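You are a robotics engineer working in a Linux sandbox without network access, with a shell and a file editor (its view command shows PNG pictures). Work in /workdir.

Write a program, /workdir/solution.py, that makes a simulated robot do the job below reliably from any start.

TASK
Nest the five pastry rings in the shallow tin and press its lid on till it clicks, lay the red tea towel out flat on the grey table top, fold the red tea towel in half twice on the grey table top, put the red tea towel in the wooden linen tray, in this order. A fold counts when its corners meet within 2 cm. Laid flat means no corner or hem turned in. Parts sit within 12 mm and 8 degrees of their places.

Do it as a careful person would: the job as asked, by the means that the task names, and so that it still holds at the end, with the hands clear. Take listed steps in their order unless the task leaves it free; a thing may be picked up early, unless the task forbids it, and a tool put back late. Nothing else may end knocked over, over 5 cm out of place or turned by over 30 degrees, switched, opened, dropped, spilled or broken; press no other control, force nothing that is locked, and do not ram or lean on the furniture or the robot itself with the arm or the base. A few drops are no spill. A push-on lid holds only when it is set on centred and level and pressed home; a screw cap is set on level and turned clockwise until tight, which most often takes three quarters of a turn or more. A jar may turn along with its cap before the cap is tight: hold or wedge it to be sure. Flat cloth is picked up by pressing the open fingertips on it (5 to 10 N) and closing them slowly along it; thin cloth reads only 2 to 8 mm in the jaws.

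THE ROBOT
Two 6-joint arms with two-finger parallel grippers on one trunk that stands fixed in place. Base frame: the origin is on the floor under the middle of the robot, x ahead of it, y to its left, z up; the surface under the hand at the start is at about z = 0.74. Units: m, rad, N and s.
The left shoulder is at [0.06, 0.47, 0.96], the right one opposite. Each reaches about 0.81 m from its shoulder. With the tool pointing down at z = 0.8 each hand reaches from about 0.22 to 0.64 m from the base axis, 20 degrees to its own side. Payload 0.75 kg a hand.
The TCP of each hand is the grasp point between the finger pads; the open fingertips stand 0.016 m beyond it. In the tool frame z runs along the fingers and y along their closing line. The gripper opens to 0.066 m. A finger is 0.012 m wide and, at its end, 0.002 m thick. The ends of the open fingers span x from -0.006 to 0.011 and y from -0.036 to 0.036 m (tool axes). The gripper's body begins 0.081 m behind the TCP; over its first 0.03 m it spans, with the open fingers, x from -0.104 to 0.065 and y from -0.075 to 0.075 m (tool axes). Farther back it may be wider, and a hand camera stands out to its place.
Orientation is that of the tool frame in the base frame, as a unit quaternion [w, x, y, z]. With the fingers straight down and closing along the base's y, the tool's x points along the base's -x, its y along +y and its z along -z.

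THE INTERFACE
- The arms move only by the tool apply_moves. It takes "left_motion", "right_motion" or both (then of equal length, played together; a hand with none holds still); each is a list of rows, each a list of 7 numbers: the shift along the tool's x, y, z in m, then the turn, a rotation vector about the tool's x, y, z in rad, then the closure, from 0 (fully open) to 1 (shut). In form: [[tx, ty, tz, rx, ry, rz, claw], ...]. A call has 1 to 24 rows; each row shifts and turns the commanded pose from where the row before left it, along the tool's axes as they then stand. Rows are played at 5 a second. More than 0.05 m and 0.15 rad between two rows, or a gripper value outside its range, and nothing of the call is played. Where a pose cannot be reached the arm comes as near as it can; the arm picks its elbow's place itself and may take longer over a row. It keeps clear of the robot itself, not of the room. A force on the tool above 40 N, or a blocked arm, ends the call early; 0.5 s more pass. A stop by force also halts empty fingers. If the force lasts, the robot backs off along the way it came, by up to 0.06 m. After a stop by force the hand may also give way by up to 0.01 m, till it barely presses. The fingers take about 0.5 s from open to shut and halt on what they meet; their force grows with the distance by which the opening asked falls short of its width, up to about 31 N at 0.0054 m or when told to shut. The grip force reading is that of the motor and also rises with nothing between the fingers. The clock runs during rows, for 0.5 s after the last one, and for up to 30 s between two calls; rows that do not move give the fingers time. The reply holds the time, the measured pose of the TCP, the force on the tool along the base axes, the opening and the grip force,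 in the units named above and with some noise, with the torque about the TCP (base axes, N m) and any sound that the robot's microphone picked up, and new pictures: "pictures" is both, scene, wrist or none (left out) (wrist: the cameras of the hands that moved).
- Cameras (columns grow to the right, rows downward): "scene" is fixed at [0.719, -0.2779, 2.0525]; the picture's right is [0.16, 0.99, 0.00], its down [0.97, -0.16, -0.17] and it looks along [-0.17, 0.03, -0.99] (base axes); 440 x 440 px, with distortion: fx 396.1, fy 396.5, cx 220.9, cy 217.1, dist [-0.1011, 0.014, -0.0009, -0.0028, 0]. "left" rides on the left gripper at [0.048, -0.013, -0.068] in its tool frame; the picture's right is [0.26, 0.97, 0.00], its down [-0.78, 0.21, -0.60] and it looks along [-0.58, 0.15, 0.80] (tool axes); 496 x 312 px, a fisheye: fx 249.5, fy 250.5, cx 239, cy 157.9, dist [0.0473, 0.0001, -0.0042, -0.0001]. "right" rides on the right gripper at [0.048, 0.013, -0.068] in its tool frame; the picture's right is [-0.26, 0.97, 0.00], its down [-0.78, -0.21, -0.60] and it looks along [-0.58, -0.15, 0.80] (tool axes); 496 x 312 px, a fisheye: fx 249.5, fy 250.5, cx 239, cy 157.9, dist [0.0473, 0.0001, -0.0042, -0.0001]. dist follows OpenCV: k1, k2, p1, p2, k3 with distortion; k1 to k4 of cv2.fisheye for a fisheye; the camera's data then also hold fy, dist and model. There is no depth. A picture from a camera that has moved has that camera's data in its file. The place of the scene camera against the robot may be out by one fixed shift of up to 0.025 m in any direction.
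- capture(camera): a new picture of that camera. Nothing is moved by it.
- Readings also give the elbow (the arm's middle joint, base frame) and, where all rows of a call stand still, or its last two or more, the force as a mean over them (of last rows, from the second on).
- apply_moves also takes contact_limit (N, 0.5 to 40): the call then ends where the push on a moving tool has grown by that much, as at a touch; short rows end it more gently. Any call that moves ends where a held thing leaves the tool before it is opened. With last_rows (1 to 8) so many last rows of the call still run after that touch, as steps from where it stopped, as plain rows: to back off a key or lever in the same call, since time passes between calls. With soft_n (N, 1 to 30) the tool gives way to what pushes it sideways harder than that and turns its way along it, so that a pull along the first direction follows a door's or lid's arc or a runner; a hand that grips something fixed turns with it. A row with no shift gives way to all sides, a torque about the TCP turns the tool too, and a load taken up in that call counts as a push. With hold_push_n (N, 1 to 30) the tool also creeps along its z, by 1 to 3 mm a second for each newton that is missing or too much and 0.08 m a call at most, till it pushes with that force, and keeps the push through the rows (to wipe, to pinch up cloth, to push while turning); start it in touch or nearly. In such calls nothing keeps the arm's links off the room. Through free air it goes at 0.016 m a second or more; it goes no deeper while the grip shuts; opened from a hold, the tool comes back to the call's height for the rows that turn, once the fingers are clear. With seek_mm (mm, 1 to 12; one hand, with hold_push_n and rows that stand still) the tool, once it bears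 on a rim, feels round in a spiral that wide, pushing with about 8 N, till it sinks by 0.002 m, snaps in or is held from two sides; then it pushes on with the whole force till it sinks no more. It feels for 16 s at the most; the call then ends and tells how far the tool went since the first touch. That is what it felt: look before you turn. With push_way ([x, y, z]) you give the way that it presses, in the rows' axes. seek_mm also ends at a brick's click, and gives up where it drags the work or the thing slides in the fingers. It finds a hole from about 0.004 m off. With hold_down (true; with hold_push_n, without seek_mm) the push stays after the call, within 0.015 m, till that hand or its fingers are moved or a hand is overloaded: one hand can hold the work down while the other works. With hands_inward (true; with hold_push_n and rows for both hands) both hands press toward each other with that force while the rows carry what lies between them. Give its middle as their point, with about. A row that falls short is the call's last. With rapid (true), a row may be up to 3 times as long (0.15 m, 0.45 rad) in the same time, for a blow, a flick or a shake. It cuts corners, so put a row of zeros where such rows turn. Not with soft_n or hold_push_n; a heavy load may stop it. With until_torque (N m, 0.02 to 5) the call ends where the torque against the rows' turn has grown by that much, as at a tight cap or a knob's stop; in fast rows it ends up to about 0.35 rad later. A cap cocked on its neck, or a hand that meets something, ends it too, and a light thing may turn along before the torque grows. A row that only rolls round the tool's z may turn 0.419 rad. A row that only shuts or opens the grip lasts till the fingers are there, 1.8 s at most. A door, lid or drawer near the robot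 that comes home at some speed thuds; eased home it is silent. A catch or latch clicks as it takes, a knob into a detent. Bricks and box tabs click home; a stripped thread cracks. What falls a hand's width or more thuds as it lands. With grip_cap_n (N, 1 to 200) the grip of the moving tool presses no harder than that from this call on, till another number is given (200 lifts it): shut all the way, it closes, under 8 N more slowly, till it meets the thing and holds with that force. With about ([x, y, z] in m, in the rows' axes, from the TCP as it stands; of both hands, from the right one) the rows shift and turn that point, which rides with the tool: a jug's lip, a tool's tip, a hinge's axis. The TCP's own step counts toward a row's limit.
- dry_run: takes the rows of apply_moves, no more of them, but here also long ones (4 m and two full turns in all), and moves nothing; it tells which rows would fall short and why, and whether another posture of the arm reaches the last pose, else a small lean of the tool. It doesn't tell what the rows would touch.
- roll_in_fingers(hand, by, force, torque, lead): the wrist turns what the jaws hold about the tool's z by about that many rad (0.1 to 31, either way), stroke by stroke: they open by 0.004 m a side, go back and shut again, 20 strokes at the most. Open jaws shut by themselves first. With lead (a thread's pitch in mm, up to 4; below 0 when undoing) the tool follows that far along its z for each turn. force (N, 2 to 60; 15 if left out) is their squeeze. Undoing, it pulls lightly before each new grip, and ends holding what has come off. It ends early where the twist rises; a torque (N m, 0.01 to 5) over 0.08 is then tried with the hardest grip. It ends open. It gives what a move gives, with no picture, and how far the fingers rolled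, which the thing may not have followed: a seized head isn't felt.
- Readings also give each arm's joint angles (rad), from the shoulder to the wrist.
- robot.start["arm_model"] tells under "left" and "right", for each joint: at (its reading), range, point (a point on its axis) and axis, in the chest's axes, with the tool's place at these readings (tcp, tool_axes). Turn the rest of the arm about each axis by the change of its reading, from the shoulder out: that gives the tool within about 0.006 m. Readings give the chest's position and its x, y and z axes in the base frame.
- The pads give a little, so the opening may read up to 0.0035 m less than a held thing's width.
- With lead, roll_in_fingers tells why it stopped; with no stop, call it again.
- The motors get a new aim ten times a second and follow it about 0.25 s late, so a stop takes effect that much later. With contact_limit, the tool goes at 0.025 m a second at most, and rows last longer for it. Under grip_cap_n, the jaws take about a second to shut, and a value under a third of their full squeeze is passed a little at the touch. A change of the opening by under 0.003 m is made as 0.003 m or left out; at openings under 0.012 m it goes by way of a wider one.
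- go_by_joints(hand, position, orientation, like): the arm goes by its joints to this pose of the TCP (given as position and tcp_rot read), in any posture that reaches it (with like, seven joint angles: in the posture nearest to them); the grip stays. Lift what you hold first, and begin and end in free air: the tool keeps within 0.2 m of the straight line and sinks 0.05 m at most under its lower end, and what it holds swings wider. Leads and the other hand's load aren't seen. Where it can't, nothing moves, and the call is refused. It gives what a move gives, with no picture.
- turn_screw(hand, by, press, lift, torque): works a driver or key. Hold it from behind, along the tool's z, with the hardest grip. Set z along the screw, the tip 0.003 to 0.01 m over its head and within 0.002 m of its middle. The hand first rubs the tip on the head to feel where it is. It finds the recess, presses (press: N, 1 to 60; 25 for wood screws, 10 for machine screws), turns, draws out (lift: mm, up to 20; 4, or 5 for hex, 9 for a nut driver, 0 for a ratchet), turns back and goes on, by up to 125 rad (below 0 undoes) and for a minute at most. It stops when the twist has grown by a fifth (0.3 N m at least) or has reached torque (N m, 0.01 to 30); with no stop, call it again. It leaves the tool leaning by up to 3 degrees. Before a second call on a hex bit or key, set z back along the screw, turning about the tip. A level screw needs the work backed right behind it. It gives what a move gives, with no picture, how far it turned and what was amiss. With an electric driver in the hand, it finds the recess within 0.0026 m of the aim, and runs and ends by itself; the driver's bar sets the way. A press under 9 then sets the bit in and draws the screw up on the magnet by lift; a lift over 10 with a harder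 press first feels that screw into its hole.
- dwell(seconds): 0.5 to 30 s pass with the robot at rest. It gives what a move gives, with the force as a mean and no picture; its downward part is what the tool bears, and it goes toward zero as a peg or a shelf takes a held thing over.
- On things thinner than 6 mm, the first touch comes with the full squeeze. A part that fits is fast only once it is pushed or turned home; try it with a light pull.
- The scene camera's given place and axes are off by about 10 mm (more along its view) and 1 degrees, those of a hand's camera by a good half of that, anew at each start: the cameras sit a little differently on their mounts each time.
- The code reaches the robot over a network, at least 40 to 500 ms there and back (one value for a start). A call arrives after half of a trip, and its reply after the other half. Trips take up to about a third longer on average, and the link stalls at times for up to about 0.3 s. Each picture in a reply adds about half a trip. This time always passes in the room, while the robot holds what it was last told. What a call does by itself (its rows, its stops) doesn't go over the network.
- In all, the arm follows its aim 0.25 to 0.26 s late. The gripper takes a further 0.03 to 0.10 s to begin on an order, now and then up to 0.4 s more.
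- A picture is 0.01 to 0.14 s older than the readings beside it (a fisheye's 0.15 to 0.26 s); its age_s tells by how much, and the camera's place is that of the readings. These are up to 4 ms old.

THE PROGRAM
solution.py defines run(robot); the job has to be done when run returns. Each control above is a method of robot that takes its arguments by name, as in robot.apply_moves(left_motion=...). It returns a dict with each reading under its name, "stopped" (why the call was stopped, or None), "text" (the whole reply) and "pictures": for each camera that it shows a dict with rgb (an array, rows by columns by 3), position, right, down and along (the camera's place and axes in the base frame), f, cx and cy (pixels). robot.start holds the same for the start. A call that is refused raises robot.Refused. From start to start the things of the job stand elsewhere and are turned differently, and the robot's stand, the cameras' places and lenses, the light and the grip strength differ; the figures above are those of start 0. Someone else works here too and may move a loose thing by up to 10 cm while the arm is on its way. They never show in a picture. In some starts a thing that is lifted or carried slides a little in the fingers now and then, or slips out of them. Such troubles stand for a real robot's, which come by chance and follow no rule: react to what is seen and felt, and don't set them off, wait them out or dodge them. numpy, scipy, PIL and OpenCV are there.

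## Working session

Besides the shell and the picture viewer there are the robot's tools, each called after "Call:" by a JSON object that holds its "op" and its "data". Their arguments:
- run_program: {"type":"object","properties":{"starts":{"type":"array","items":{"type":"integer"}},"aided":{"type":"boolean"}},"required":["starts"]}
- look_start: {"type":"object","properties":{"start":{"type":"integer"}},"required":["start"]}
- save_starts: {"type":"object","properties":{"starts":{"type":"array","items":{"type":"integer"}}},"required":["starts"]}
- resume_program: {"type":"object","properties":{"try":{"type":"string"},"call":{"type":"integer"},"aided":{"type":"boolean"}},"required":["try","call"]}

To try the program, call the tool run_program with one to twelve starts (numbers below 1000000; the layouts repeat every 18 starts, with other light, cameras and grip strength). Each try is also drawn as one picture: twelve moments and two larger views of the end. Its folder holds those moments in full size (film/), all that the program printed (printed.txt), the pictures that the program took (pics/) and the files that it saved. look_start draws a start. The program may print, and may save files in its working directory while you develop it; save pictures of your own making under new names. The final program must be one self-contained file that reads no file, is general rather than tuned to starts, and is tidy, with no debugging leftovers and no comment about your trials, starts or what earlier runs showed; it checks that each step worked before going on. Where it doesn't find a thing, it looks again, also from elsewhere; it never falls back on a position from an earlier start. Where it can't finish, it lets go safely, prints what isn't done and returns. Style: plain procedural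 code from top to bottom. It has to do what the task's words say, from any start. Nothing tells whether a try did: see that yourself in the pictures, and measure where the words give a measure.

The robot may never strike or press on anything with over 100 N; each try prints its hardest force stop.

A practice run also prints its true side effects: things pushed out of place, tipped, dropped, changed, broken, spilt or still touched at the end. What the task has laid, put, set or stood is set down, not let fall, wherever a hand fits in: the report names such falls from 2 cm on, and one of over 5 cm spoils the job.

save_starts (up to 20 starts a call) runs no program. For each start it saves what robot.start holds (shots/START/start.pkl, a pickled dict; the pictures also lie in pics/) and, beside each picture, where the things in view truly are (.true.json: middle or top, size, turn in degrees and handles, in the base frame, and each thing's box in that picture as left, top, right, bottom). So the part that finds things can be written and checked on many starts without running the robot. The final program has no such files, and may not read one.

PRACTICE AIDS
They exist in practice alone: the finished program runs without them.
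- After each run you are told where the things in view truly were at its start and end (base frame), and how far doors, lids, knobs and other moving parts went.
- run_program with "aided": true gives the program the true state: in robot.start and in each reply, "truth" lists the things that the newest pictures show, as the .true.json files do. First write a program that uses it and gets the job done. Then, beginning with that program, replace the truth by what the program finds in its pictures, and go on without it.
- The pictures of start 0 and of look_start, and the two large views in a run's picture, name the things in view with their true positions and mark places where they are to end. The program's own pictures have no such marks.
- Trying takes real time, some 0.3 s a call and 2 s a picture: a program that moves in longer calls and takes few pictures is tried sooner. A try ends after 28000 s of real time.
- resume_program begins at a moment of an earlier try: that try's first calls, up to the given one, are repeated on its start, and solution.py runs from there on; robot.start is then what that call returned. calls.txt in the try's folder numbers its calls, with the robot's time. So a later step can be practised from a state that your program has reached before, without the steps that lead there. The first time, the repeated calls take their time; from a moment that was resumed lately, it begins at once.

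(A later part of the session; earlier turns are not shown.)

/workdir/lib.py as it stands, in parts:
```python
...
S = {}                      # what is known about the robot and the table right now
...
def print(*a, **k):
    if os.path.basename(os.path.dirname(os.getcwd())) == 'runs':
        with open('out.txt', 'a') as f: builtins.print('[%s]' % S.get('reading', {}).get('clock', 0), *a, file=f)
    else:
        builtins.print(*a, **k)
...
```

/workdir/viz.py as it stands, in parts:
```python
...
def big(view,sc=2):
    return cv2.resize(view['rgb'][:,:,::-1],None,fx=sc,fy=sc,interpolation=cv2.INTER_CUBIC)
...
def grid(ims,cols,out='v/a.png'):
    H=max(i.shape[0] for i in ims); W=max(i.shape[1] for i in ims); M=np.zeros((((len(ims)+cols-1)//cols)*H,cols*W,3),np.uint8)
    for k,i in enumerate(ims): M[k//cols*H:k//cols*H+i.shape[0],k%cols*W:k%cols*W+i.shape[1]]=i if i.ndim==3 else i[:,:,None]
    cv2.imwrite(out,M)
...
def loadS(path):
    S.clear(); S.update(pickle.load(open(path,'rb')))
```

```bash
cd /workdir && cat src/40_calib.py exp/dev.py build.sh last.sh viz.py
```

```text
# ---------------------------------------------------------------- finding the arms' errors

SURVEY = {   # x, y, z, yaw, tilt, roll: varied views of the table in front of each arm
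    'left': [(0.30, 0.36, 1.08, -15, 20, -30), (0.25, 0.26, 1.06, -60, 30, 10), (0.28, 0.14, 0.97, -65, 30, 30),
             (0.33, 0.13, 0.96, -60, 20, -15), (0.40, 0.12, 0.98, -80, -25, 10), (0.49, 0.12, 1.06, -35, 15, -5),
             (0.45, 0.13, 1.06, 40, -30, -25), (0.30, 0.13, 0.99, 35, -10, -30), (0.28, 0.14, 0.94, -5, 25, 30),
             (0.30, 0.20, 1.02, 0, -20, 0), (0.42, 0.24, 0.99, -10, -25, 0)],
    'right': [(0.26, -0.48, 1.10, 10, 10, 30), (0.27, -0.38, 1.10, 85, 0, -30), (0.47, -0.39, 1.03, 55, 30, -30),
              (0.52, -0.24, 1.06, 55, -5, -20), (0.49, -0.22, 0.95, 85, -35, -30), (0.39, -0.18, 1.01, 65, 5, 25),
              (0.26, -0.22, 0.93, 50, 15, -30), (0.32, -0.20, 1.01, -45, -15, 30), (0.28, -0.37, 0.94, 25, 25, 25),
              (0.34, -0.42, 1.08, 0, -20, 0), (0.38, -0.20, 1.04, 0, -20, 0)]}
ERROR_SPREAD = np.r_[[0.03] * 6, [0.006] * 3, [0.01] * 3, [0.002] * 3, [0.003] * 3, [0.004] * 6]


def feature_tracks(views):
    """Features seen in three or more pictures: picture, point, bearing and size of each sighting."""
    sift = cv2.SIFT_create(contrastThreshold=0.02)
    found = []
    for view in views:
        grey = cv2.normalize(view['rgb'][:, :, 1], None, 0, 230, cv2.NORM_MINMAX)
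        free = cv2.erode(1 - S['fingers'][view['hand']], np.ones((11, 11), np.uint8))
        points, codes = sift.detectAndCompute(grey, free)
        if codes is None:
            points, codes = [], np.zeros((0, 128), np.float32)
        uv = np.array([p.pt for p in points]).reshape(-1, 2) - 0.25
        found.append((bearings(view, uv), np.array([p.size for p in points]),
                      np.sqrt(codes / codes.sum(1, keepdims=True))))
    first = np.cumsum([0] + [len(f[0]) for f in found])
    links = [np.zeros((0, 2), int)]
    for i, (rays_a, _, codes_a) in enumerate(found):
        for j, (rays_b, _, codes_b) in enumerate(found[:i]):
            if min(len(rays_a), len(rays_b)) < 12:
                continue
            distance = np.sqrt(np.maximum(2 - 2 * codes_a @ codes_b.T, 0))
            a, b = np.arange(len(rays_a)), distance.argmin(1)
            best = np.partition(distance, 1, axis=1)
            across = unit(np.cross(rays_a @ views[i]['axes'].T, views[j]['place'] - views[i]['place']))
            good = ((best[:, 0] < 0.78 * best[:, 1]) & (distance.argmin(0)[b] == a)
                    & (np.abs((across * (rays_b[b] @ views[j]['axes'].T)).sum(1)) < 0.22))
            a, b = a[good], b[good]
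            if len(a) < 12:
                continue
            _, fits = cv2.findEssentialMat(rays_a[a, :2] / rays_a[a, 2:], rays_b[b, :2] / rays_b[b, 2:],
                                           np.eye(3), cv2.RANSAC, 0.999, 0.005)
            if fits is not None and fits.sum() >= 12:
                links.append(np.c_[first[i] + a, first[j] + b][fits.ravel() > 0])
    links = np.concatenate(links)
    graph = sparse.coo_matrix((np.ones(len(links)), tuple(links.T)), shape=(first[-1], first[-1]))
    count, point = connected_components(graph, directed=False)
    picture = np.repeat(np.arange(len(views)), np.diff(first))
    pair = point * len(views) + picture
    keep = np.bincount(pair)[pair] == 1
    keep &= np.bincount(point[keep], minlength=count)[point] >= 3
    return (picture[keep], np.unique(point[keep], return_inverse=True)[1],
            np.concatenate([f[0] for f in found])[keep], np.concatenate([f[1] for f in found])[keep])


def summed(index, values, count):
    total = np.zeros((count,) + values.shape[1:])
    np.add.at(total, index, values)
    return total


def adjust(views, picture, point, ray, size):
    """Bundle adjustment of both arms' errors, a little play in each picture, and the features' places."""
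    n, m = len(views), point.max() + 1
    spread = np.r_[ERROR_SPREAD, ERROR_SPREAD, np.tile([0.0006] * 3 + [0.002] * 3, n)]
    x = np.zeros(len(spread))
    slope = np.c_[np.zeros((6 * n, 48)), np.eye(6 * n)]
    X = None
    for scale in (30, 20, 20, 10, 10, 5, 5, 3, 2, 1.5, 1, 1, 0.7, 0.7):
        places, axes = np.zeros((n, 3)), np.zeros((n, 3, 3))
        for i, view in enumerate(views):
            first = 24 * HANDS.index(view['hand'])
            errors, give = x[first:first + 24], x[48 + 6 * i:54 + 6 * i]
            p, R = true_camera(view['hand'], view['q'], errors)
            places[i], axes[i] = p + give[:3], rot(give[3:]) @ R
            for k in range(24 if scale in (30, 5) else 0):
                p1, R1 = true_camera(view['hand'], view['q'], errors + 1e-4 * np.eye(24)[k])
                slope[6 * i:6 * i + 6, first + k] = np.r_[p1 - p, rotvec(R1 @ R.T)] / 1e-4
        seen = np.einsum('nij,nj->ni', axes[picture], ray)
        if X is None:
            M = np.eye(3) - seen[:, :, None] * seen[:, None]
            X = np.linalg.solve(summed(point, M, m) + 1e-9 * np.eye(3),
                                summed(point, M @ places[picture][:, :, None], m))[:, :, 0]
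        reach = X[point] - places[picture]
        u = unit(reach)
        miss = u - seen
        pixels = norm(miss) * views[0]['f']
        weight = (views[0]['f'] / (0.3 + 0.03 * size + 0.3 * scale)) ** 2 / (1 + (pixels / scale) ** 2)
        weight = (weight * (pixels < 4 * scale))[:, None, None]
        by_point = (np.eye(3) - u[:, :, None] * u[:, None]) / norm(reach)[:, None, None]
        by_camera = np.concatenate([-by_point, np.cross(np.eye(3), seen[:, None])], 2)
        point_t, camera_t = weight * by_point, weight * by_camera.transpose(0, 2, 1)
        point_inverse = np.linalg.inv(summed(point, point_t @ by_point, m) + 10 * np.eye(3))
        point_pull = summed(point, point_t @ miss[:, :, None], m).ravel()
        coupling = np.zeros((n, 6, m, 3))
        coupling[picture, :, point] = camera_t @ by_point
        reduced = np.einsum('amj,mjk->amk', coupling.reshape(6 * n, m, 3), point_inverse).reshape(6 * n, -1)
        coupling = coupling.reshape(6 * n, -1)
        H = block_diag(*summed(picture, camera_t @ by_camera, n)) - reduced @ coupling.T
        g = summed(picture, camera_t @ miss[:, :, None], n).ravel() - reduced @ point_pull
        step = -np.linalg.solve(slope.T @ H @ slope + np.diag(spread ** -2.0), slope.T @ g + x / spread ** 2)
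        x += step
        X -= (point_inverse @ (point_pull + coupling.T @ (slope @ step)).reshape(m, 3, 1))[:, :, 0]
    return x, X, pixels


def calibrate(views):
    """Work out from the survey's pictures where the tools and cameras truly are. True if they agree."""
    S['mount'], S['fingers'] = {}, {}
    for h in HANDS:
        own = [v for v in views if v['hand'] == h]
        S['mount'][h] = (np.mean([v['read'][1].T @ (v['position'] - v['read'][0]) for v in own], 0),
                         Rotation.from_matrix([v['read'][1].T @ camera_axes(v) for v in own]).mean().as_matrix())
        brightest = np.percentile([v['rgb'].max(2) for v in own], 85, axis=0)
        S['fingers'][h] = (brightest < 0.4 * np.percentile(brightest, 85)).astype(np.uint8)
    picture, point, ray, size = feature_tracks([place_view(v) for v in views])
    if len(picture) < 300:
        return False
    x, _, pixels = adjust(views, picture, point, ray, size)
    S['errors'] = {'left': x[:24], 'right': x[24:48]}
    for view in views:
        place_view(view)
    well_tied = np.bincount(picture[pixels < 1.5], minlength=len(views)) > 20
    return all(sum(ok for ok, v in zip(well_tied, views) if v['hand'] == h) >= 6 for h in HANDS)


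def survey():
    """Look at the table from many poses with both hands, and calibrate on these pictures."""
    views = []
    for lift in (0.0, 0.03):
        for k in range(len(SURVEY['left'])):
            poses = {h: [(np.array(SURVEY[h][k][:3]) + lift * UP, hand_axes(*SURVEY[h][k][3:]))] for h in HANDS}
            reply = travel(poses, claws={h: 0.0 for h in HANDS}, rest=2, pictures='wrist')
            views += [raw_view(h, reply) for h in HANDS]
        if calibrate(views):
            return views
    raise Trouble('the hand cameras could not be calibrated')


# ---- development harness
import pickle, time, os
np.set_printoptions(precision=4, suppress=True, linewidth=200)
LOG = []
_call = call
def call(control, **arguments):
    reply = _call(control, **arguments)
    if control != 'capture':
        S['n'] = S.get('n', 0) + 1
    LOG.append(dict(control=control, n=S.get('n', 0), r={k: v for k, v in reply.items() if k != 'text'}, cmd=dict(S['command']), claw=dict(S['claw']), tag=S.get('tag', '')))
    return reply
def save(name='state'):
    pickle.dump({k: v for k, v in S.items() if k != 'robot'}, open(name + '.pkl', 'wb'))
    print('saved', name, 'at call', S.get('n'), 'clock', S['reading']['clock'])
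def savelog():
    pickle.dump(LOG, open('log.pkl', 'wb'))
def restore(robot, path):
    S.update(pickle.load(open(path, 'rb')))
    S['robot'] = robot
    S['reading'] = {**S['reading'], **robot.start}
def show(h, p=None, tag=''):
    P, R = tool(h)
    r = S['reading']
    print(tag, h, r['clock'], 'at', P, '' if p is None else 'err %s' % np.round((P - p) * 1000, 1), 'F', r[h + '_contact_force'], 'gap', gap(h), r[h + '_grip_force'])
def truth():
    r = call('capture', camera='scene')
    return {t['name']: t for t in r['truth']}
def start_number():
    return int(os.getcwd().split('start')[-1].split('_')[0])
def quick(robot):
    begin(robot)
    path = '/workdir/cal/%d.pkl' % start_number()
    if os.path.exists(path):
        S.update(pickle.load(open(path, 'rb')))
        return False
    S['views'] = survey()
    pickle.dump({k: S[k] for k in ('errors', 'mount', 'fingers', 'views')}, open(path, 'wb'))
    return True
def towel_truth(tag=''):
    t = truth().get('red tea towel')
    if t is None:
        print(tag, 'towel not in view'); return None
    c = np.array(t['own_corners'])
    print(tag, 'towel', c.round(3).tolist(), 'open', t['lies_open'], 'top', t['top_z'], 'sides', norm(c - np.roll(c, -1, 0)).round(3), {k: v for k, v in t.items() if k not in ('own_corners', 'corners', 'name', 'box', 'lies_open', 'top_z', 'centre')})
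    return c
import builtins, sys
def print(*a, **k):
    if os.path.basename(os.path.dirname(os.getcwd())) == 'runs':
        with open('out.txt', 'a') as f: builtins.print('[%s]' % S.get('reading', {}).get('clock', 0), *a, file=f)
    else:
        builtins.print(*a, **k)
def rejoin(robot, folder):
    restore(robot, '/workdir/runs/%s/state.pkl' % folder)
    log = pickle.load(open('/workdir/runs/%s/log.pkl' % folder, 'rb'))
    entry = [l for l in log if l['control'] != 'capture' and l['r'].get('clock', 0) <= robot.start['clock'] + 0.01][-1]
    S['command'], S['claw'], S['adrift'] = dict(entry['cmd']), dict(entry['claw']), set()
    S['reading'] = {**S['reading'], **entry['r'], **robot.start}
    print('rejoined at', entry['r']['clock'], robot.start['clock'])
#!/bin/bash
# build.sh [exp main]  -> solution.py
cd /workdir
if [ -n "$1" ]; then cat $(ls src/[0-8]*.py) exp/dev.py "$@" > solution.py; else cat src/*.py > solution.py; fi
cat $(ls src/[0-8]*.py) exp/dev.py > lib.py
python3 -m py_compile solution.py
#!/bin/bash
cd /workdir; n=$(ls runs | tail -1 | cut -c1-3); for d in runs/${n}_*; do echo "== $d $(tail -1 $d/calls.txt)"; cut -c1-${1:-200} $d/out.txt; done
from lib import *
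def big(view,sc=2):
    return cv2.resize(view['rgb'][:,:,::-1],None,fx=sc,fy=sc,interpolation=cv2.INTER_CUBIC)
def circ(c,r,axis=(0,0,1),n=64):
    a=np.linspace(0,2*np.pi,n); M=swing(UP,unit(axis)) if unit(axis)[2]>-0.99 else np.eye(3)
    return np.array(c)+np.stack([r*np.cos(a),r*np.sin(a),0*a],-1)@M.T
def line(im,uv,col,sc=2,closed=False):
    cv2.polylines(im,[np.round(((uv+0.5)*sc-0.5)*16).astype(np.int32)],closed,col,1,cv2.LINE_AA,4)
def dots(im,uv,col,sc=2,r=1):
    for p in np.reshape(uv,(-1,2)): cv2.circle(im,tuple(np.round((p+0.5)*sc-0.5).astype(int).tolist()),r,col,-1)
def grid(ims,cols,out='v/a.png'):
    H=max(i.shape[0] for i in ims); W=max(i.shape[1] for i in ims); M=np.zeros((((len(ims)+cols-1)//cols)*H,cols*W,3),np.uint8)
    for k,i in enumerate(ims): M[k//cols*H:k//cols*H+i.shape[0],k%cols*W:k%cols*W+i.shape[1]]=i if i.ndim==3 else i[:,:,None]
    cv2.imwrite(out,M)
def crop(im,uv,half,sc=2):
    c=(np.array(uv)*sc).astype(int); p=cv2.copyMakeBorder(im,half,half,half,half,0); c=np.clip(c,0,[im.shape[1],im.shape[0]])
    return p[c[1]:c[1]+2*half,c[0]:c[0]+2*half]
def text(im,t):
    cv2.putText(im,str(t),(3,14),0,0.5,(0,255,255),1); return im
def loadS(path):
    S.clear(); S.update(pickle.load(open(path,'rb')))
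```

```bash
cd /workdir && cat exp/cloth1.py exp/cloth2.py exp/cloth3.py exp/cloth5.py exp/cloth7.py exp/e28.py
```

```text
PAD = np.array([0.0035, 0, TIP])
def resync(h):
    p, R = S['command'][h]
    x, y, z, w = Rotation.from_matrix(R).as_quat()
    call('go_by_joints', hand=h, position=p.tolist(), orientation=[w, x, y, z])
    S['adrift'].discard(h)
def look(h, reply={}):
    v = place_view(raw_view(h, reply))
    S.setdefault('pics', []).append(v)
    return v
def disc(radius):
    return cv2.getStructuringElement(cv2.MORPH_ELLIPSE, (2 * radius + 1,) * 2)
def chart(view, low, high, z, step=0.001):
    x, y = np.meshgrid(np.arange(low[0], high[0], step), np.arange(low[1], high[1], step), indexing='ij')
    P = np.stack([x, y, 0 * x + z], -1)
    uv = project(view, P)
    h = view['hand']
    seen = sample(1 - cv2.dilate(S['fingers'][h], disc(3)).astype(np.float32), uv) > 0.99
    t = sample(tint(view['rgb']) - S['grey'][h], uv)
    green = sample(view['rgb'][:, :, 1], uv)
    redness = cv2.GaussianBlur(t[..., 0] + 0.6 * t[..., 1], (0, 0), 0.0008 / step)
    red = cv2.morphologyEx(((redness > 0.33) & seen & (t[..., 1] > -0.45)).astype(np.uint8), cv2.MORPH_OPEN, disc(1))
    near = cv2.dilate(red, disc(int(0.022 / step))) > 0
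    grey = near & seen & (np.abs(redness) < 0.04)
    bright = 1.08 * np.median(green[grey]) if grey.any() else 0
    pale = near & seen & (redness > 0.05) & (t[..., 1] > -0.17) & (green > bright)
    cloth = cv2.morphologyEx(((red > 0) | pale).astype(np.uint8), cv2.MORPH_CLOSE, disc(int(0.004 / step)))
    cloth = cv2.morphologyEx(ndimage.binary_fill_holes(cloth).astype(np.uint8), cv2.MORPH_OPEN, disc(int(0.002 / step)))
    return dict(low=np.array(low[:2]), step=step, z=z, cloth=cloth, seen=seen, red=red, rgb=sample(view['rgb'], uv))
def at(ch, field, points):
    return sample(field, ((points[..., :2] - ch['low']) / ch['step'])[..., ::-1])
def find_corner(ch, guess, inward, radius=0.05, span=50):
    field = cv2.GaussianBlur(np.where(ch['seen'], ch['cloth'], 0.5).astype(np.float32), (0, 0), 0.0015 / ch['step'])
    s = np.arange(0.004, 0.05, 0.003)[:, None]
    def score(c, a, b):
        total = 0
        for angle, side in ((a, 90), (b, -90)):
            line = c[..., None, :] + s * level(angle)[:2]; n = level(angle + side)[:2]
            total = total + (at(ch, field, line + 0.003 * n) + at(ch, field, line + 0.012 * n) - at(ch, field, line - 0.003 * n) - at(ch, field, line - 0.012 * n)).mean(-1) / 4
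        return total
    g = np.arange(-radius, radius, 0.003)
    places = np.stack(np.meshgrid(g, g), -1).reshape(-1, 2) + guess[:2]
    angles = inward + np.arange(-span, span + 1, 8)
    table = np.array([score(places, a - 45, a + 45) for a in angles])
    i, j = np.unravel_index(table.argmax(), table.shape)
    from scipy.optimize import minimize
    x0 = np.r_[places[j] * 1000, angles[i] - 45, angles[i] + 45]
    fit = minimize(lambda x: -score(x[:2] / 1000, x[2], x[3]) + 2e-4 * (x[3] - x[2] - 90) ** 2, x0, method='Nelder-Mead', options=dict(initial_simplex=np.r_[[x0], x0 + 3 * np.eye(4)], xatol=0.1, fatol=1e-3))
    return np.r_[fit.x[:2] / 1000, ch['z']], fit.x[2], fit.x[3], -fit.fun
def draw_chart(ch, corners=()):
    im = ch['rgb'][:, :, ::-1].copy()
    im[(ch['cloth'] - cv2.erode(ch['cloth'], disc(1))) > 0] = (0, 255, 0)
    for c, a, b, sc in corners:
        for an in (a, b):
            cv2.line(im, *[tuple((((q[:2] - ch['low']) / ch['step'])[::-1]).round().astype(int).tolist()) for q in (c, c + 0.05 * level(an))], (255, 255, 0), 1)
    im = np.ascontiguousarray(im[::-1, ::-1])
    if corners: cv2.putText(im, ' '.join('%.2f' % c[3] for c in corners), (3, 14), 0, 0.5, (0, 255, 255), 1)
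    S.setdefault('charts', []).append(im)
    return im
def press_down(h, p, R, force):
    give = 0.0002 + 0.003 * norm((p - shoulder(h))[:2]) ** 2
    aim = p + 0.002 * UP
    for _ in range(8):
        move(h, aim, R, speed=0.07)
        missing = force + 3.5 - S['reading'][h + '_contact_force'][2]
        if missing < 1.5: break
        aim = aim - UP * min(missing * give, 0.008)
    return aim
def work_jaws(h, claws, **kw):
    p, R = S['command'][h]
    return play({h: [(p + 0.001 * ((len(claws) - 1 - k) % 2) * UP, R) for k in range(len(claws))]}, {h: claws}, **kw)
def shut_on_cloth(h, width):
    work_jaws(h, [claw_for(w) for w in np.linspace(width, 0.012, 9)[1:]] + [1, 1, 1])
    for _ in range(3):
        print('shut', gap(h), S['reading'][h + '_grip_force'])
        if S['reading'][h + '_grip_force'] > 14 and gap(h) < 0.008: break
        work_jaws(h, [claw_for(max(0.0035, gap(h) + 0.0005))] * 2)
        work_jaws(h, [1, 1])
def pinch(h, p, R, width=0.044, force=5):
    tcp = p - R @ PAD
    settle(h, tcp + 0.02 * UP, R, claw=claw_for(width), within=0.002, tries=2)
    press_down(h, tcp, R, force)
    show(h, tcp, 'press'); look(h)
    S['table'] = (tool(h)[0] + tool(h)[1] @ PAD)[2] - 0.002
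    shut_on_cloth(h, width)
    r = move(h, at_height(tcp, tool(h)[0][2] + 0.02), R, speed=0.08, pictures='wrist'); look(h, r)
    show(h, tcp, 'lifted')
    return gap(h) > 0.001
def see_corner(h, guess, yaw, inward, lean=0):
    R = hand_axes(yaw, lean)
    r = move(h, at_height(guess, S['table'] + 0.1) + 0.02 * level(inward) - 0.1 * np.tan(np.radians(lean)) * level(yaw), R, claw=0, rest=1, pictures='wrist')
    ch = chart(look(h, r), guess - 0.11, guess + 0.11, S['table'] + 0.002)
    corner = find_corner(ch, guess, inward)
    draw_chart(ch, [corner]); print('corner', corner)
    return corner
def pinch_corner(h, guess, yaw, inward, lean=0, along_edge=0.012, inset=0.004, width=0.054):
    for attempt in range(3):
        guess, a, b, score = see_corner(h, guess, yaw, inward, lean)
        if (inward - yaw + 180) % 360 - 180 < 0: a, b = b, a
        if pinch(h, guess + along_edge * level(a) + (inset + width / 2) * level(b), hand_axes(a, lean), width, 8):
            return True
        if h in S['adrift']: resync(h)
    raise Trouble('no pinch')
def reaching_axes(h, tips, yaw):
    best = (-9, None)
    outward = level(heading(tips - shoulder(h)))
    for tilt in np.radians(np.arange(0, 112, 2)):
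        z = np.sin(tilt) * outward - np.cos(tilt) * UP
        y = unit(np.cross(level(yaw), z))
        R = np.array([np.cross(y, z), y, z]).T
        room = slack(h, tips - R @ PAD, R)
        if room > best[0]: best = (room, R)
        if room > 0.1: break
    return best[1]
def carry(way, speed=0.2, **kw):
    # way: list of (middle, half spacing, heading of 'ahead')
    tips = {h: tool(h)[0] + tool(h)[1] @ PAD for h in HANDS}
    across = tips['left'] - tips['right']
    marks = np.array([[*(tips['left'] + tips['right']) / 2, norm(across) / 2, heading(rot_z(-np.pi / 2) @ across)]] + [[*m, half, ahead] for m, half, ahead in way])
    dense = np.concatenate([np.linspace(a, b, int(max(norm(b[:3] - a[:3]) / 0.04, abs(b[4] - a[4]) / 15)) + 2)[1:] for a, b in zip(marks, marks[1:])])
    poses = {h: [] for h in HANDS}
    for *middle, half, ahead in dense:
        for h in HANDS:
            p = np.array(middle) + half * level(ahead + 90 * SIDE[h])
            R = reaching_axes(h, p, ahead - 90 * SIDE[h])
            poses[h].append((p - R @ PAD, R))
    print('least slack', [round(min(slack(h, *p) for p in poses[h]), 2) for h in HANDS])
    r = travel(poses, speed=speed, **kw)
    print('carried', [(tool(h)[0] - poses[h][-1][0]).round(3) for h in HANDS], [gap(h) for h in HANDS])
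    return r
def slide(h, start, end, yaw, force=5):
    R = reaching_axes(h, start, yaw)
    move(h, start - R @ PAD + 0.03 * UP, R, claw=1)
    aim = press_down(h, start - R @ PAD, R, force)
    show(h, start - R @ PAD, 'slide from')
    goal = aim + (end - start) * [1, 1, 0]
    move(h, goal, R, speed=0.08)
    show(h, goal, 'slide to')
    move(h, goal + 0.04 * UP, R)
def topdown(views, z=0.742, px=0.001):
    x, y = np.meshgrid(np.arange(0.76, 0.14, -px), np.arange(0.14, -0.38, -px), indexing='ij')
    P = np.stack([x, y, 0 * x + z], -1)
    best = np.zeros(x.shape); out = np.zeros(x.shape + (3,), np.uint8)
    for v in views:
        uv = project(v, P)
        free = sample(1 - cv2.dilate(S['fingers'][v['hand']], np.ones((9, 9), np.uint8)), uv)
        d = P - v['place']; w = free * (-d[..., 2]) / norm(d) ** 3
        m = w > best; out[m] = sample(v['rgb'], uv)[m]; best = np.maximum(best, w)
    return out
def overview(name):
    vs = []
    for h in list(S['adrift']): resync(h)
    move('left', [0.3, 0.25, 1.05], hand_axes(-30, 0), claw=0)
    for Rr in ((0.27, -0.14, 1.08, 0, -25), (0.48, -0.14, 1.04, 0, -10)):
        r = move('right', Rr[:3], hand_axes(*Rr[3:]), claw=0, rest=1, pictures='wrist')
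        vs.append(place_view(raw_view('right', r)))
    S.setdefault('tops', []).append(np.ascontiguousarray(topdown(vs, S['table'] + 0.002)[:, :, ::-1]))
    S[name] = vs
def let_go(back=0.0):
    jaws({h: 0.05 for h in HANDS}, rows=1)
    travel({h: [(tool(h)[0] + 0.08 * UP, tool(h)[1])] for h in HANDS}, speed=0.12)
def fresh():
    S['pics'] = []; S['charts'] = []; S['tops'] = []
def sweep(marks, half, ahead=0, **kw):
    paths = {h: [] for h in HANDS}
    for m in marks:
        for h in HANDS:
            p = np.array(m) + half * level(ahead + 90 * SIDE[h])
            R = reaching_axes(h, p, ahead - 90 * SIDE[h])
            q = joints_for(h, p - R @ PAD, R)
            paths[h].append(forward(h, q + friction_lead(h, q, np.zeros(6))))
    r = play(paths, rapid=True, **kw)
def unpinch(h, shift, width=0.066, force=4):
    P, R = tool(h)
    press_down(h, at_height(P, S['table'] - (R @ PAD)[2]), R, force)
    p, R = S['command'][h]
    steps = np.linspace(0, 1, 9)[1:]
    play({h: [(p + t * shift + 0.001 * (k % 2) * UP, R) for k, t in enumerate(steps)] + [(p + shift, R)]}, {h: [claw_for(0.004 + t * (width - 0.004)) for t in steps] + [claw_for(width)]})
    show(h, None, 'unpinched')
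    move(h, tool(h)[0] + 0.05 * UP, tool(h)[1])
def level_axes(h, tips, yaw):
    best = (-9, None)
    for tilt in range(0, 50, 2):
        R = hand_axes(yaw, tilt)
        room = min(slack(h, tips - R @ PAD - dz * UP, R) for dz in (0, 0.012))
        if room > best[0]: best = (room, R)
        if room > 0.05: break
    print('level axes', h, tips, yaw, tilt, best[0])
    return best[1]
def reaching_axes(h, tips, yaw):
    best = (-9, None)
    outward = level(heading(tips - shoulder(h)))
    for tilt in np.radians(np.arange(0, 112, 2)):
        z = np.sin(tilt) * outward - np.cos(tilt) * UP
        z = unit(z + max(0, np.sin(np.radians(S.get('lean', 0))) - z @ level(yaw)) * level(yaw))
        y = unit(np.cross(level(yaw), z))
        R = np.array([np.cross(y, z), y, z]).T
        room = slack(h, tips - R @ PAD, R)
        if room > best[0]: best = (room, R)
        if room > 0.1: break
    return best[1]
def level_axes(h, tips, yaw):
    best = (-9, None)
    for tilt in range(S.get('lean', 0), 50, 2):
        R = hand_axes(yaw, tilt)
        room = min(slack(h, tips - R @ PAD - dz * UP, R) for dz in (0, 0.012))
        if room > best[0]: best = (room, R)
        if room > 0.05: break
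    print('level axes', h, tips, yaw, tilt, best[0])
    return best[1]
def spread(c):
    return max(norm(a - b) for a in c for b in c).round(3)
def settle_all(poses, within=0.001, tries=3, **options):
    for _ in range(tries):
        reply = travel({h: [pose] for h, pose in poses.items()}, **{'speed': 0.1, **options})
        for h in poses:
            q, way = S['last aim'][h]
            miss = np.clip(q - read_joints(h), -0.012, 0.012) * (np.abs(way) > 0.9)
            S['lead'][h] += np.array([np.where(way < 0, 0.7, 0.3), np.where(way > 0, 0.7, 0.3)]) * miss
            S['lead'][h] = np.clip(S['lead'][h], -0.025, 0.025)
        if all(norm(tool(h)[0] - poses[h][0]) < within for h in poses): break
    return reply
def press_all(poses, force):
    aims = {h: p + 0.002 * UP for h, (p, R) in poses.items()}
    for _ in range(8):
        travel({h: [(aims[h], poses[h][1])] for h in aims}, speed=0.07)
        for h in list(aims):
            missing = force + 3.5 - S['reading'][h + '_contact_force'][2]
            give = 0.0002 + 0.003 * norm((aims[h] - shoulder(h))[:2]) ** 2
            if missing < 1.5 or h in S['adrift']: del aims[h]
            else: aims[h] = aims[h] - UP * min(missing * give, 0.008)
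        if not aims: break
def work_all(hands, claws, shifts=None, **kw):
    n = len(claws)
    return play({h: [(S['command'][h][0] + 0.001 * ((n - 1 - k) % 2) * UP + (shifts[h] * (k + 1) / n if shifts else 0), S['command'][h][1]) for k in range(n)] for h in hands}, {h: claws for h in hands}, **kw)
def pinch_all(grips, width=0.054, force=8):
    poses = {h: (p - R @ PAD, R) for h, (p, R) in grips.items()}
    travel({h: [(p + 0.08 * UP, R)] for h, (p, R) in poses.items()}, claws={h: claw_for(width) for h in poses})
    settle_all({h: (p + 0.02 * UP, R) for h, (p, R) in poses.items()}, within=0.0015, tries=2)
    press_all(poses, force)
    for h in poses: show(h, poses[h][0], 'press'); look(h)
    work_all(list(poses), [claw_for(w) for w in np.linspace(width, 0.012, 9)[1:]] + [1, 1, 1])
    for h in poses: show(h, poses[h][0], 'shut')
    for _ in range(3):
        weak = [h for h in poses if S['reading'][h + '_grip_force'] < 14 or gap(h) > 0.008]
        if not weak: break
        work_all(weak, [claw_for(max(0.0035, max(gap(h) for h in weak) + 0.0005))] * 2)
        work_all(weak, [1, 1])
    r = travel({h: [(at_height(p, tool(h)[0][2] + 0.02), R)] for h, (p, R) in poses.items()}, speed=0.08, pictures='wrist')
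    for h in poses: show(h, poses[h][0], 'lifted'); look(h, r)
def unpinch_all(shift, width=0.066, force=4):
    press_all({h: (at_height(tool(h)[0], S['table'] - (tool(h)[1] @ PAD)[2]), tool(h)[1]) for h in HANDS}, force)
    work_all(HANDS, [claw_for(w) for w in np.linspace(0.004, width, 9)[1:]] + [claw_for(width)], {h: shift for h in HANDS})
    travel({h: [(tool(h)[0] + 0.05 * UP, tool(h)[1])] for h in HANDS}, speed=0.12)
def grip_between(a, b, inset, h):
    yaw = heading(b - a) - 90 * SIDE[h]
    p = at_height((a + b) / 2 + inset * level(yaw), S['table'] + 0.001)
    return p, level_axes(h, p, yaw)
def held_half():
    return norm(np.subtract(*[tool(h)[0] + tool(h)[1] @ PAD for h in HANDS])[:2]) / 2
def holding(h, tips, ahead):
    return reaching_axes(h, tips, ahead + S['facing'][h])
def two_hand_poses(marks):
    poses = {h: [] for h in HANDS}
    for *middle, half, ahead in marks:
        for h in HANDS:
            p = np.array(middle) + half * level(ahead + 90 * SIDE[h])
            R = reaching_axes(h, p, ahead + S['facing'][h])
            poses[h].append((p - R @ PAD, R))
    print('least slack', [round(min(slack(h, *p) for p in poses[h]), 2) for h in HANDS])
    return poses
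def carry(way, speed=0.2, **kw):
    tips = {h: tool(h)[0] + tool(h)[1] @ PAD for h in HANDS}
    across = tips['left'] - tips['right']
    marks = np.array([[*(tips['left'] + tips['right']) / 2, norm(across) / 2, heading(rot_z(-np.pi / 2) @ across)]] + [[*m, half, ahead] for m, half, ahead in way])
    dense = np.concatenate([np.linspace(a, b, int(max(norm(b[:3] - a[:3]) / 0.04, abs(b[4] - a[4]) / 15)) + 2)[1:] for a, b in zip(marks, marks[1:])])
    poses = two_hand_poses(dense)
    r = travel(poses, speed=speed, **kw)
    print('carried', [(tool(h)[0] - poses[h][-1][0]).round(3) for h in HANDS], [gap(h) for h in HANDS])
    return r
def sweep(marks, half, ahead=0, **kw):
    paths = {}
    for h, poses in two_hand_poses([[*m, half, ahead] for m in marks]).items():
        q = [read_joints(h)] + [joints_for(h, *pose) for pose in poses]
        paths[h] = [forward(h, b + friction_lead(h, b, (b - a) / 0.01)) for a, b in zip(q, q[1:])]
    r = play(paths, rapid=True, **kw)
def grip_between(a, b, inset, h):
    along = heading(b - a)
    p = at_height((a + b) / 2 + inset * level(along - 90 * SIDE[h]), S['table'] + 0.001)
    return p, level_axes(h, p, along + S['facing'][h])
def pairs(tag):
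    t = truth().get('red tea towel')
    if t is None: print(tag, 'not seen'); return
    c = np.array(t['own_corners'])
    print(tag, 'A-D', ((c[0] - c[3]) * 1000).round(), 'B-C', ((c[1] - c[2]) * 1000).round(), 'C', c[2], 'D', c[3], 'top', t['top_z'], 'open', t['lies_open'], 'mid', t['centre'][:2], 'gaps', [gap(h) for h in HANDS])
    return c
def tips(h):
    return tool(h)[0] + tool(h)[1] @ PAD
def variant():
    n = int(open('/workdir/variant').read()); open('/workdir/variant', 'w').write(str(n + 1)); print('variant', n)
    return n
def snap(low=(0.22, -0.34), high=(0.6, 0.1)):
    move('left', [0.3, 0.2, 0.98], hand_axes(-60), claw=0)
    v = look('right', move('right', [0.34, -0.13, 0.99], hand_axes(0, -20), claw=0, rest=2, pictures='wrist'))
    x, y = np.meshgrid(np.arange(high[0], low[0], -0.001), np.arange(high[1], low[1], -0.001), indexing='ij')
    S['tops'].append(np.ascontiguousarray(sample(v['rgb'], project(v, np.stack([x, y, 0 * x + S['table'] + 0.002], -1)))[:, :, ::-1]))
def go_tips(ways, **kw):
    return travel({h: [(p - R @ PAD, R) for p, R in way] for h, way in ways.items()}, **kw)
def unpinch_both(outward, width=0.066, force=3):
    press_all({h: (at_height(tool(h)[0], S["table"] - (tool(h)[1] @ PAD)[2] + 0.003), tool(h)[1]) for h in HANDS}, force)
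    for h in HANDS: show(h, None, 'pressed'); look(h)
    work_all(HANDS, [claw_for(w) for w in np.linspace(0.004, width, 9)[1:]] + [claw_for(width)], {h: outward * width / 2 for h in HANDS})
def finger_heights(h, inward):
    P, R = tool(h)
    across = R[:, 1] * np.sign(R[:, 1] @ inward) * (gap(h) / 2 + 0.001)
    return (P + R @ PAD - across)[2], (P + R @ PAD + across)[2]     # outer, inner
def press_all(poses, force):
    aims = {h: p + 0.002 * UP for h, (p, R) in poses.items()}; todo = list(aims)
    for _ in range(8):
        travel({h: [(aims[h], poses[h][1])] for h in todo}, speed=0.07)
        for h in list(todo):
            missing = force + 3.5 - S['reading'][h + '_contact_force'][2]
            give = 0.0002 + 0.003 * norm((aims[h] - shoulder(h))[:2]) ** 2
            if missing < 1.5 or h in S['adrift']: todo.remove(h)
            else: aims[h] = aims[h] - UP * min(missing * give, 0.008)
        if not todo: break
    return aims
def rock(inward, angles):
    # turn the commanded poses about the fingertips; a positive angle lowers the outer finger
    paths = {}
    for h, a in angles.items():
        p, R = S['command'][h]
        Q = rot(a * np.cross(inward[h], UP)) @ R
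        paths[h] = [(p + R @ PAD - Q @ PAD, Q)]
    play(paths)
def gather(grips, width=0.044, force=8, favour=0.0001, follow=1.0):
    # grips: hand -> (place of the middle between the fingertips, axes, inward direction)
    poses = {h: (p - R @ PAD, R) for h, (p, R, d) in grips.items()}
    inward = {h: g[2] for h, g in grips.items()}
    travel({h: [(p + 0.06 * UP, R)] for h, (p, R) in poses.items()}, claws={h: claw_for(width) for h in poses})
    settle_all({h: (p + 0.02 * UP, R) for h, (p, R) in poses.items()}, within=0.0015, tries=2)
    press_all(poses, force)
    first = {h: np.subtract(*finger_heights(h, inward[h])) for h in grips}
    rock(inward, {h: 0.06 for h in grips}); outer = {h: finger_heights(h, inward[h]) for h in grips}
    rock(inward, {h: -0.12 for h in grips}); inner = {h: finger_heights(h, inward[h]) for h in grips}
    want = {h: outer[h][0] - inner[h][1] - favour for h in grips}
    for k in range(4):
        miss = {h: (np.subtract(*finger_heights(h, inward[h])) - want[h]) / (gap(h) + 0.002) for h in grips}
        miss = {h: m for h, m in miss.items() if abs(m) > 0.004}
        if not miss: break
        rock(inward, miss)
    for h in grips:
        print('rock', h, 'first %.2f want %.2f got %.2f' % (1000 * first[h], 1000 * want[h], 1000 * np.subtract(*finger_heights(h, inward[h]))), np.round(outer[h], 4), np.round(inner[h], 4), k, 'off', ((tips(h) - grips[h][0]) * 1000).round(1), S['reading'][h + '_contact_force'], S['reading'][h + '_ft_torque'])
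        look(h)
    start = {h: tips(h) + inward[h] * gap(h) / 2 for h in grips}
    steps = list(np.linspace(width, 0.012, 9)[1:]) + [0.006, 0.003, 0.003]
    base = dict(S['command'])
    play({h: [(base[h][0] + 0.001 * (k % 2) * UP + follow * inward[h] * (width - w) / 2, base[h][1]) for k, w in enumerate(steps)] for h in grips}, {h: [claw_for(w) for w in steps[:8]] + [1, 1, 1] for h in grips})
    for h in grips: print('shut', h, gap(h), S['reading'][h + '_grip_force'], 'inner finger moved', ((tips(h) + inward[h] * gap(h) / 2 - start[h]) @ inward[h] * 1000).round(1))
    for _ in range(3):
        weak = [h for h in poses if S['reading'][h + '_grip_force'] < 14 or gap(h) > 0.008]
        if not weak: break
        work_all(weak, [claw_for(max(0.0035, max(gap(h) for h in weak) + 0.0005))] * 2)
        work_all(weak, [1, 1])
    here = {h: tips(h) for h in grips}
    go_tips({h: [(here[h] + 0.04 * UP, grips[h][1])] for h in grips}, speed=0.08, rest=1)
    return here
def run(robot):
    rejoin(robot, '029_start7'); fresh()
    z = S['table'] = 0.742; y = -0.12
    S['facing'] = {'left': 45, 'right': -45}
    width, inset = 0.044, 0.007
    c = np.array(truth()['red tea towel']['own_corners'])
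    grips = {}
    for h, k in (('left', 0), ('right', 1)):
        yaw = S['facing'][h]
        corner, a, b, score = see_corner(h, c[k] + [0.012, 0, 0], yaw, -yaw)
        if corner[0] < 0.245:
            p = corner + [0.025, -0.014 * SIDE[h], 0]
            slide(h, p, p + [0.265 - corner[0], 0, 0], 0)
            corner, a, b, score = see_corner(h, at_height([0.26, c[k, 1]], z), yaw, -yaw)
        d = (a + b) / 2
        p = corner + (inset + width / 2) * level(d)
        R = rot(np.radians(0.7) * np.cross(level(d), UP)) @ hand_axes(d + 90 * SIDE[h])
        print(h, corner, d, p, 'outer lower by', (R[:, 1] * np.sign(R[:, 1] @ level(d)))[2] * width)
        grips[h] = (p, R)
    pinch_all(grips, width)
    c = pairs('pinched'); print(c[0] - tips('left'), c[1] - tips('right'))
    half = held_half(); print(half)
    if min(gap(h) for h in HANDS) < 0.001: save(); savelog(); return
    half = 0.148
    carry([((0.36, y, z + 0.2), half, 0), ((0.36, y, z + 0.5), half, 0), ((0.27, y, z + 0.5), half, 0), ((0.26, y, z + 0.49), half, 0)], rest=10)
    c = pairs('hang'); print(c[0] - tips('left'), c[1] - tips('right')); look('left'); look('right')
    sweep([(0.26 + d, y, z + u + 0.01) for d, u in ((0.02, .476), (0.05, .46), (0.08, .435), (.12, .398), (.16, .356), (.2, .315), (.24, .275), (.27, .245), (.285, .235), (.29, .23))], half, 0)
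    c = pairs('half laid')
    x = (c[2, 0] + c[3, 0]) / 2; y = (c[2, 1] + c[3, 1]) / 2 + 0.002
    carry([((x + 0.2, y, z + 0.21), half, 0), ((x + 0.13, y, z + 0.15), half, 0), ((x + 0.08, y, z + 0.09), half, 0)], speed=0.15, rest=1)
    c = pairs('near'); look('left'); look('right'); save('near')
    off = {'left': np.array([0.001, 0.002, 0]), 'right': np.array([0.006, 0.003, -0.002])}
    goal = {h: at_height(c[k], 0.749 + 0.018) + off[h] + [0.025, -0.027 * SIDE[h], 0] for h, k in (('left', 3), ('right', 2))}
    R = {h: hand_axes(S['facing'][h]) for h in HANDS}
    go_tips({h: [(goal[h] + [0.008, 0, 0.025], R[h]), (goal[h], R[h])] for h in HANDS}, speed=0.08, rest=1)
    c = pairs('over'); look('left'); look('right')
    jaws({h: 0.05 for h in HANDS}, rows=3)
    c = pairs('opened'); look('left'); look('right')
    travel({h: [(tool(h)[0] + 0.08 * UP, tool(h)[1])] for h in HANDS}, speed=0.12)
    c = pairs('fold 1'); look('left'); look('right'); snap()
    save(); savelog()
```

```bash
cd /workdir; cat t31.py | head -30; cat > t40.py <<'E'
from viz import *
loadS('runs/007_start7/state.pkl')
print(type(S['close']), len(S['close']), S['T'].keys())
for k,t in S['T'].items(): print(k,{a:b for a,b in t.items() if a not in('box','name')})
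C=S['close']
vs=list(C.values()) if isinstance(C,dict) else C
vs=[v for x in vs for v in (x if isinstance(x,list) else [x])]
vs=[v if isinstance(v,dict) else v[-1] for v in vs]
print(len(vs))
grid([big(v,1.5) for v in vs[:6]],2)
E
python3 t40.py
```

```text
from viz import *
import json,glob
def things(st):
    T={}
    for f in glob.glob(f'shots/{st}/pics/*.true.json')+glob.glob(f'shots/{(st+18)%36}/pics/*.true.json'):
        for t in json.load(open(f))['things']: T[t['name']]=t
    return T
def rect(t):
    return np.array([[1,1],[1,-1],[-1,-1],[-1,1]])*np.array(t['size'][:2])/2@rot_z(np.radians(t['yaw']))[:2,:2].T+t.get('centre',t.get('top'))[:2]
if __name__=='__main__':
  for st in range(18):
    T=things(st)
    b=rect(T['pastry board']); tr=rect(T['wooden linen tray']); co=rect(T['wooden coaster']); tin=T['shallow tin']['centre']
    L=np.r_[b,co,circ(tin,0.035)[:,:2]]
    best=max((((L@level(a+90)[:2]).min()-(tr@level(a+90)[:2]).max()),a) for a in range(-12,13))
    print(st,'edge %.3f'%(T['grey table top']['top'][0]-0.39),'board %.3f yaw %d'%(b[:,1].min(),T['pastry board']['yaw']),'tin %.3f'%(tin[1]-0.035),'coaster %.3f'%co[:,1].min(),'tray %.3f'%tr[:,1].max(),T['wooden linen tray']['centre'][:2],T['wooden linen tray']['yaw'],'slot %.3f'%(L[:,1].min()-tr[:,1].max()),'best',np.round(best,3),'straight+4cm %.3f'%(L[:,1].min()-T['wooden linen tray']['centre'][1]-0.13+0.04), 'table right', T['grey table top']['top'][1]-0.59, T['wooden linen tray']['size'])
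<class 'list'> 12 dict_keys(['shallow tin', 'purple pastry ring', 'blue pastry ring', 'green pastry ring', 'yellow pastry ring', 'red pastry ring', 'deep tin lid', 'red tea towel', 'grey table top', 'linen tray', 'pastry board', 'wooden coaster', 'wooden linen tray', 'blue washing tub'])
shallow tin {'centre': [0.401, 0.094, 0.759], 'size': [0.07, 0.07, 0.014], 'yaw': -3.0, 'tilt': 0, 'foot_top_z': [0.752, 0.766]}
purple pastry ring {'centre': [0.465, 0.269, 0.767], 'size': [0.024, 0.024, 0.03], 'yaw': 14.0, 'tilt': 0, 'foot_top_z': [0.752, 0.782]}
blue pastry ring {'centre': [0.29, 0.167, 0.767], 'size': [0.032, 0.032, 0.03], 'yaw': -96.0, 'tilt': 0, 'foot_top_z': [0.752, 0.782]}
green pastry ring {'centre': [0.25, 0.262, 0.767], 'size': [0.04, 0.04, 0.03], 'yaw': -18.0, 'tilt': 0, 'foot_top_z': [0.752, 0.782]}
yellow pastry ring {'centre': [0.323, 0.269, 0.767], 'size': [0.048, 0.048, 0.03], 'yaw': -131.0, 'tilt': 0, 'foot_top_z': [0.752, 0.782]}
red pastry ring {'centre': [0.487, 0.156, 0.767], 'size': [0.056, 0.056, 0.03], 'yaw': 73.0, 'tilt': 0, 'foot_top_z': [0.752, 0.782]}
deep tin lid {'centre': [0.595, 0.187, 0.775], 'size': [0.068, 0.068, 0.054], 'yaw': 37.0, 'tilt': 0, 'foot_top_z': [0.748, 0.802]}
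red tea towel {'centre': [0.437, -0.121, 0.757], 'corners': [[0.315, -0.047, 0.77], [0.35, -0.241, 0.741], [0.578, -0.209, 0.755], [0.561, -0.054, 0.741]], 'top_z': 0.796, 'own_corners': [[0.315, -0.047, 0.77], [0.35, -0.241, 0.741], [0.578, -0.209, 0.755], [0.561, -0.054, 0.741]], 'lies_open': 0.25}
grey table top {'top': [0.598, -0.123, 0.74], 'size': [1.18, 0.78], 'yaw': -90.0}
linen tray {'top': [0.422, -0.475, 0.746], 'size': [0.248, 0.328], 'yaw': -81.0}
pastry board {'centre': [0.378, 0.187, 0.746], 'size': [0.19, 0.27, 0.012], 'yaw': -90.0, 'tilt': 0, 'foot_top_z': [0.74, 0.752]}
wooden coaster {'centre': [0.614, 0.172, 0.744], 'size': [0.09, 0.09, 0.008], 'yaw': -68.0, 'tilt': 0, 'foot_top_z': [0.74, 0.748]}
wooden linen tray {'centre': [0.422, -0.475, 0.757], 'size': [0.26, 0.34, 0.035], 'yaw': -81.0, 'tilt': 0, 'foot_top_z': [0.74, 0.775]}
blue washing tub {'centre': [0.632, 0.391, 0.772], 'size': [0.164, 0.244, 0.065], 'yaw': -90.0, 'tilt': 0, 'foot_top_z': [0.74, 0.805]}
12
```

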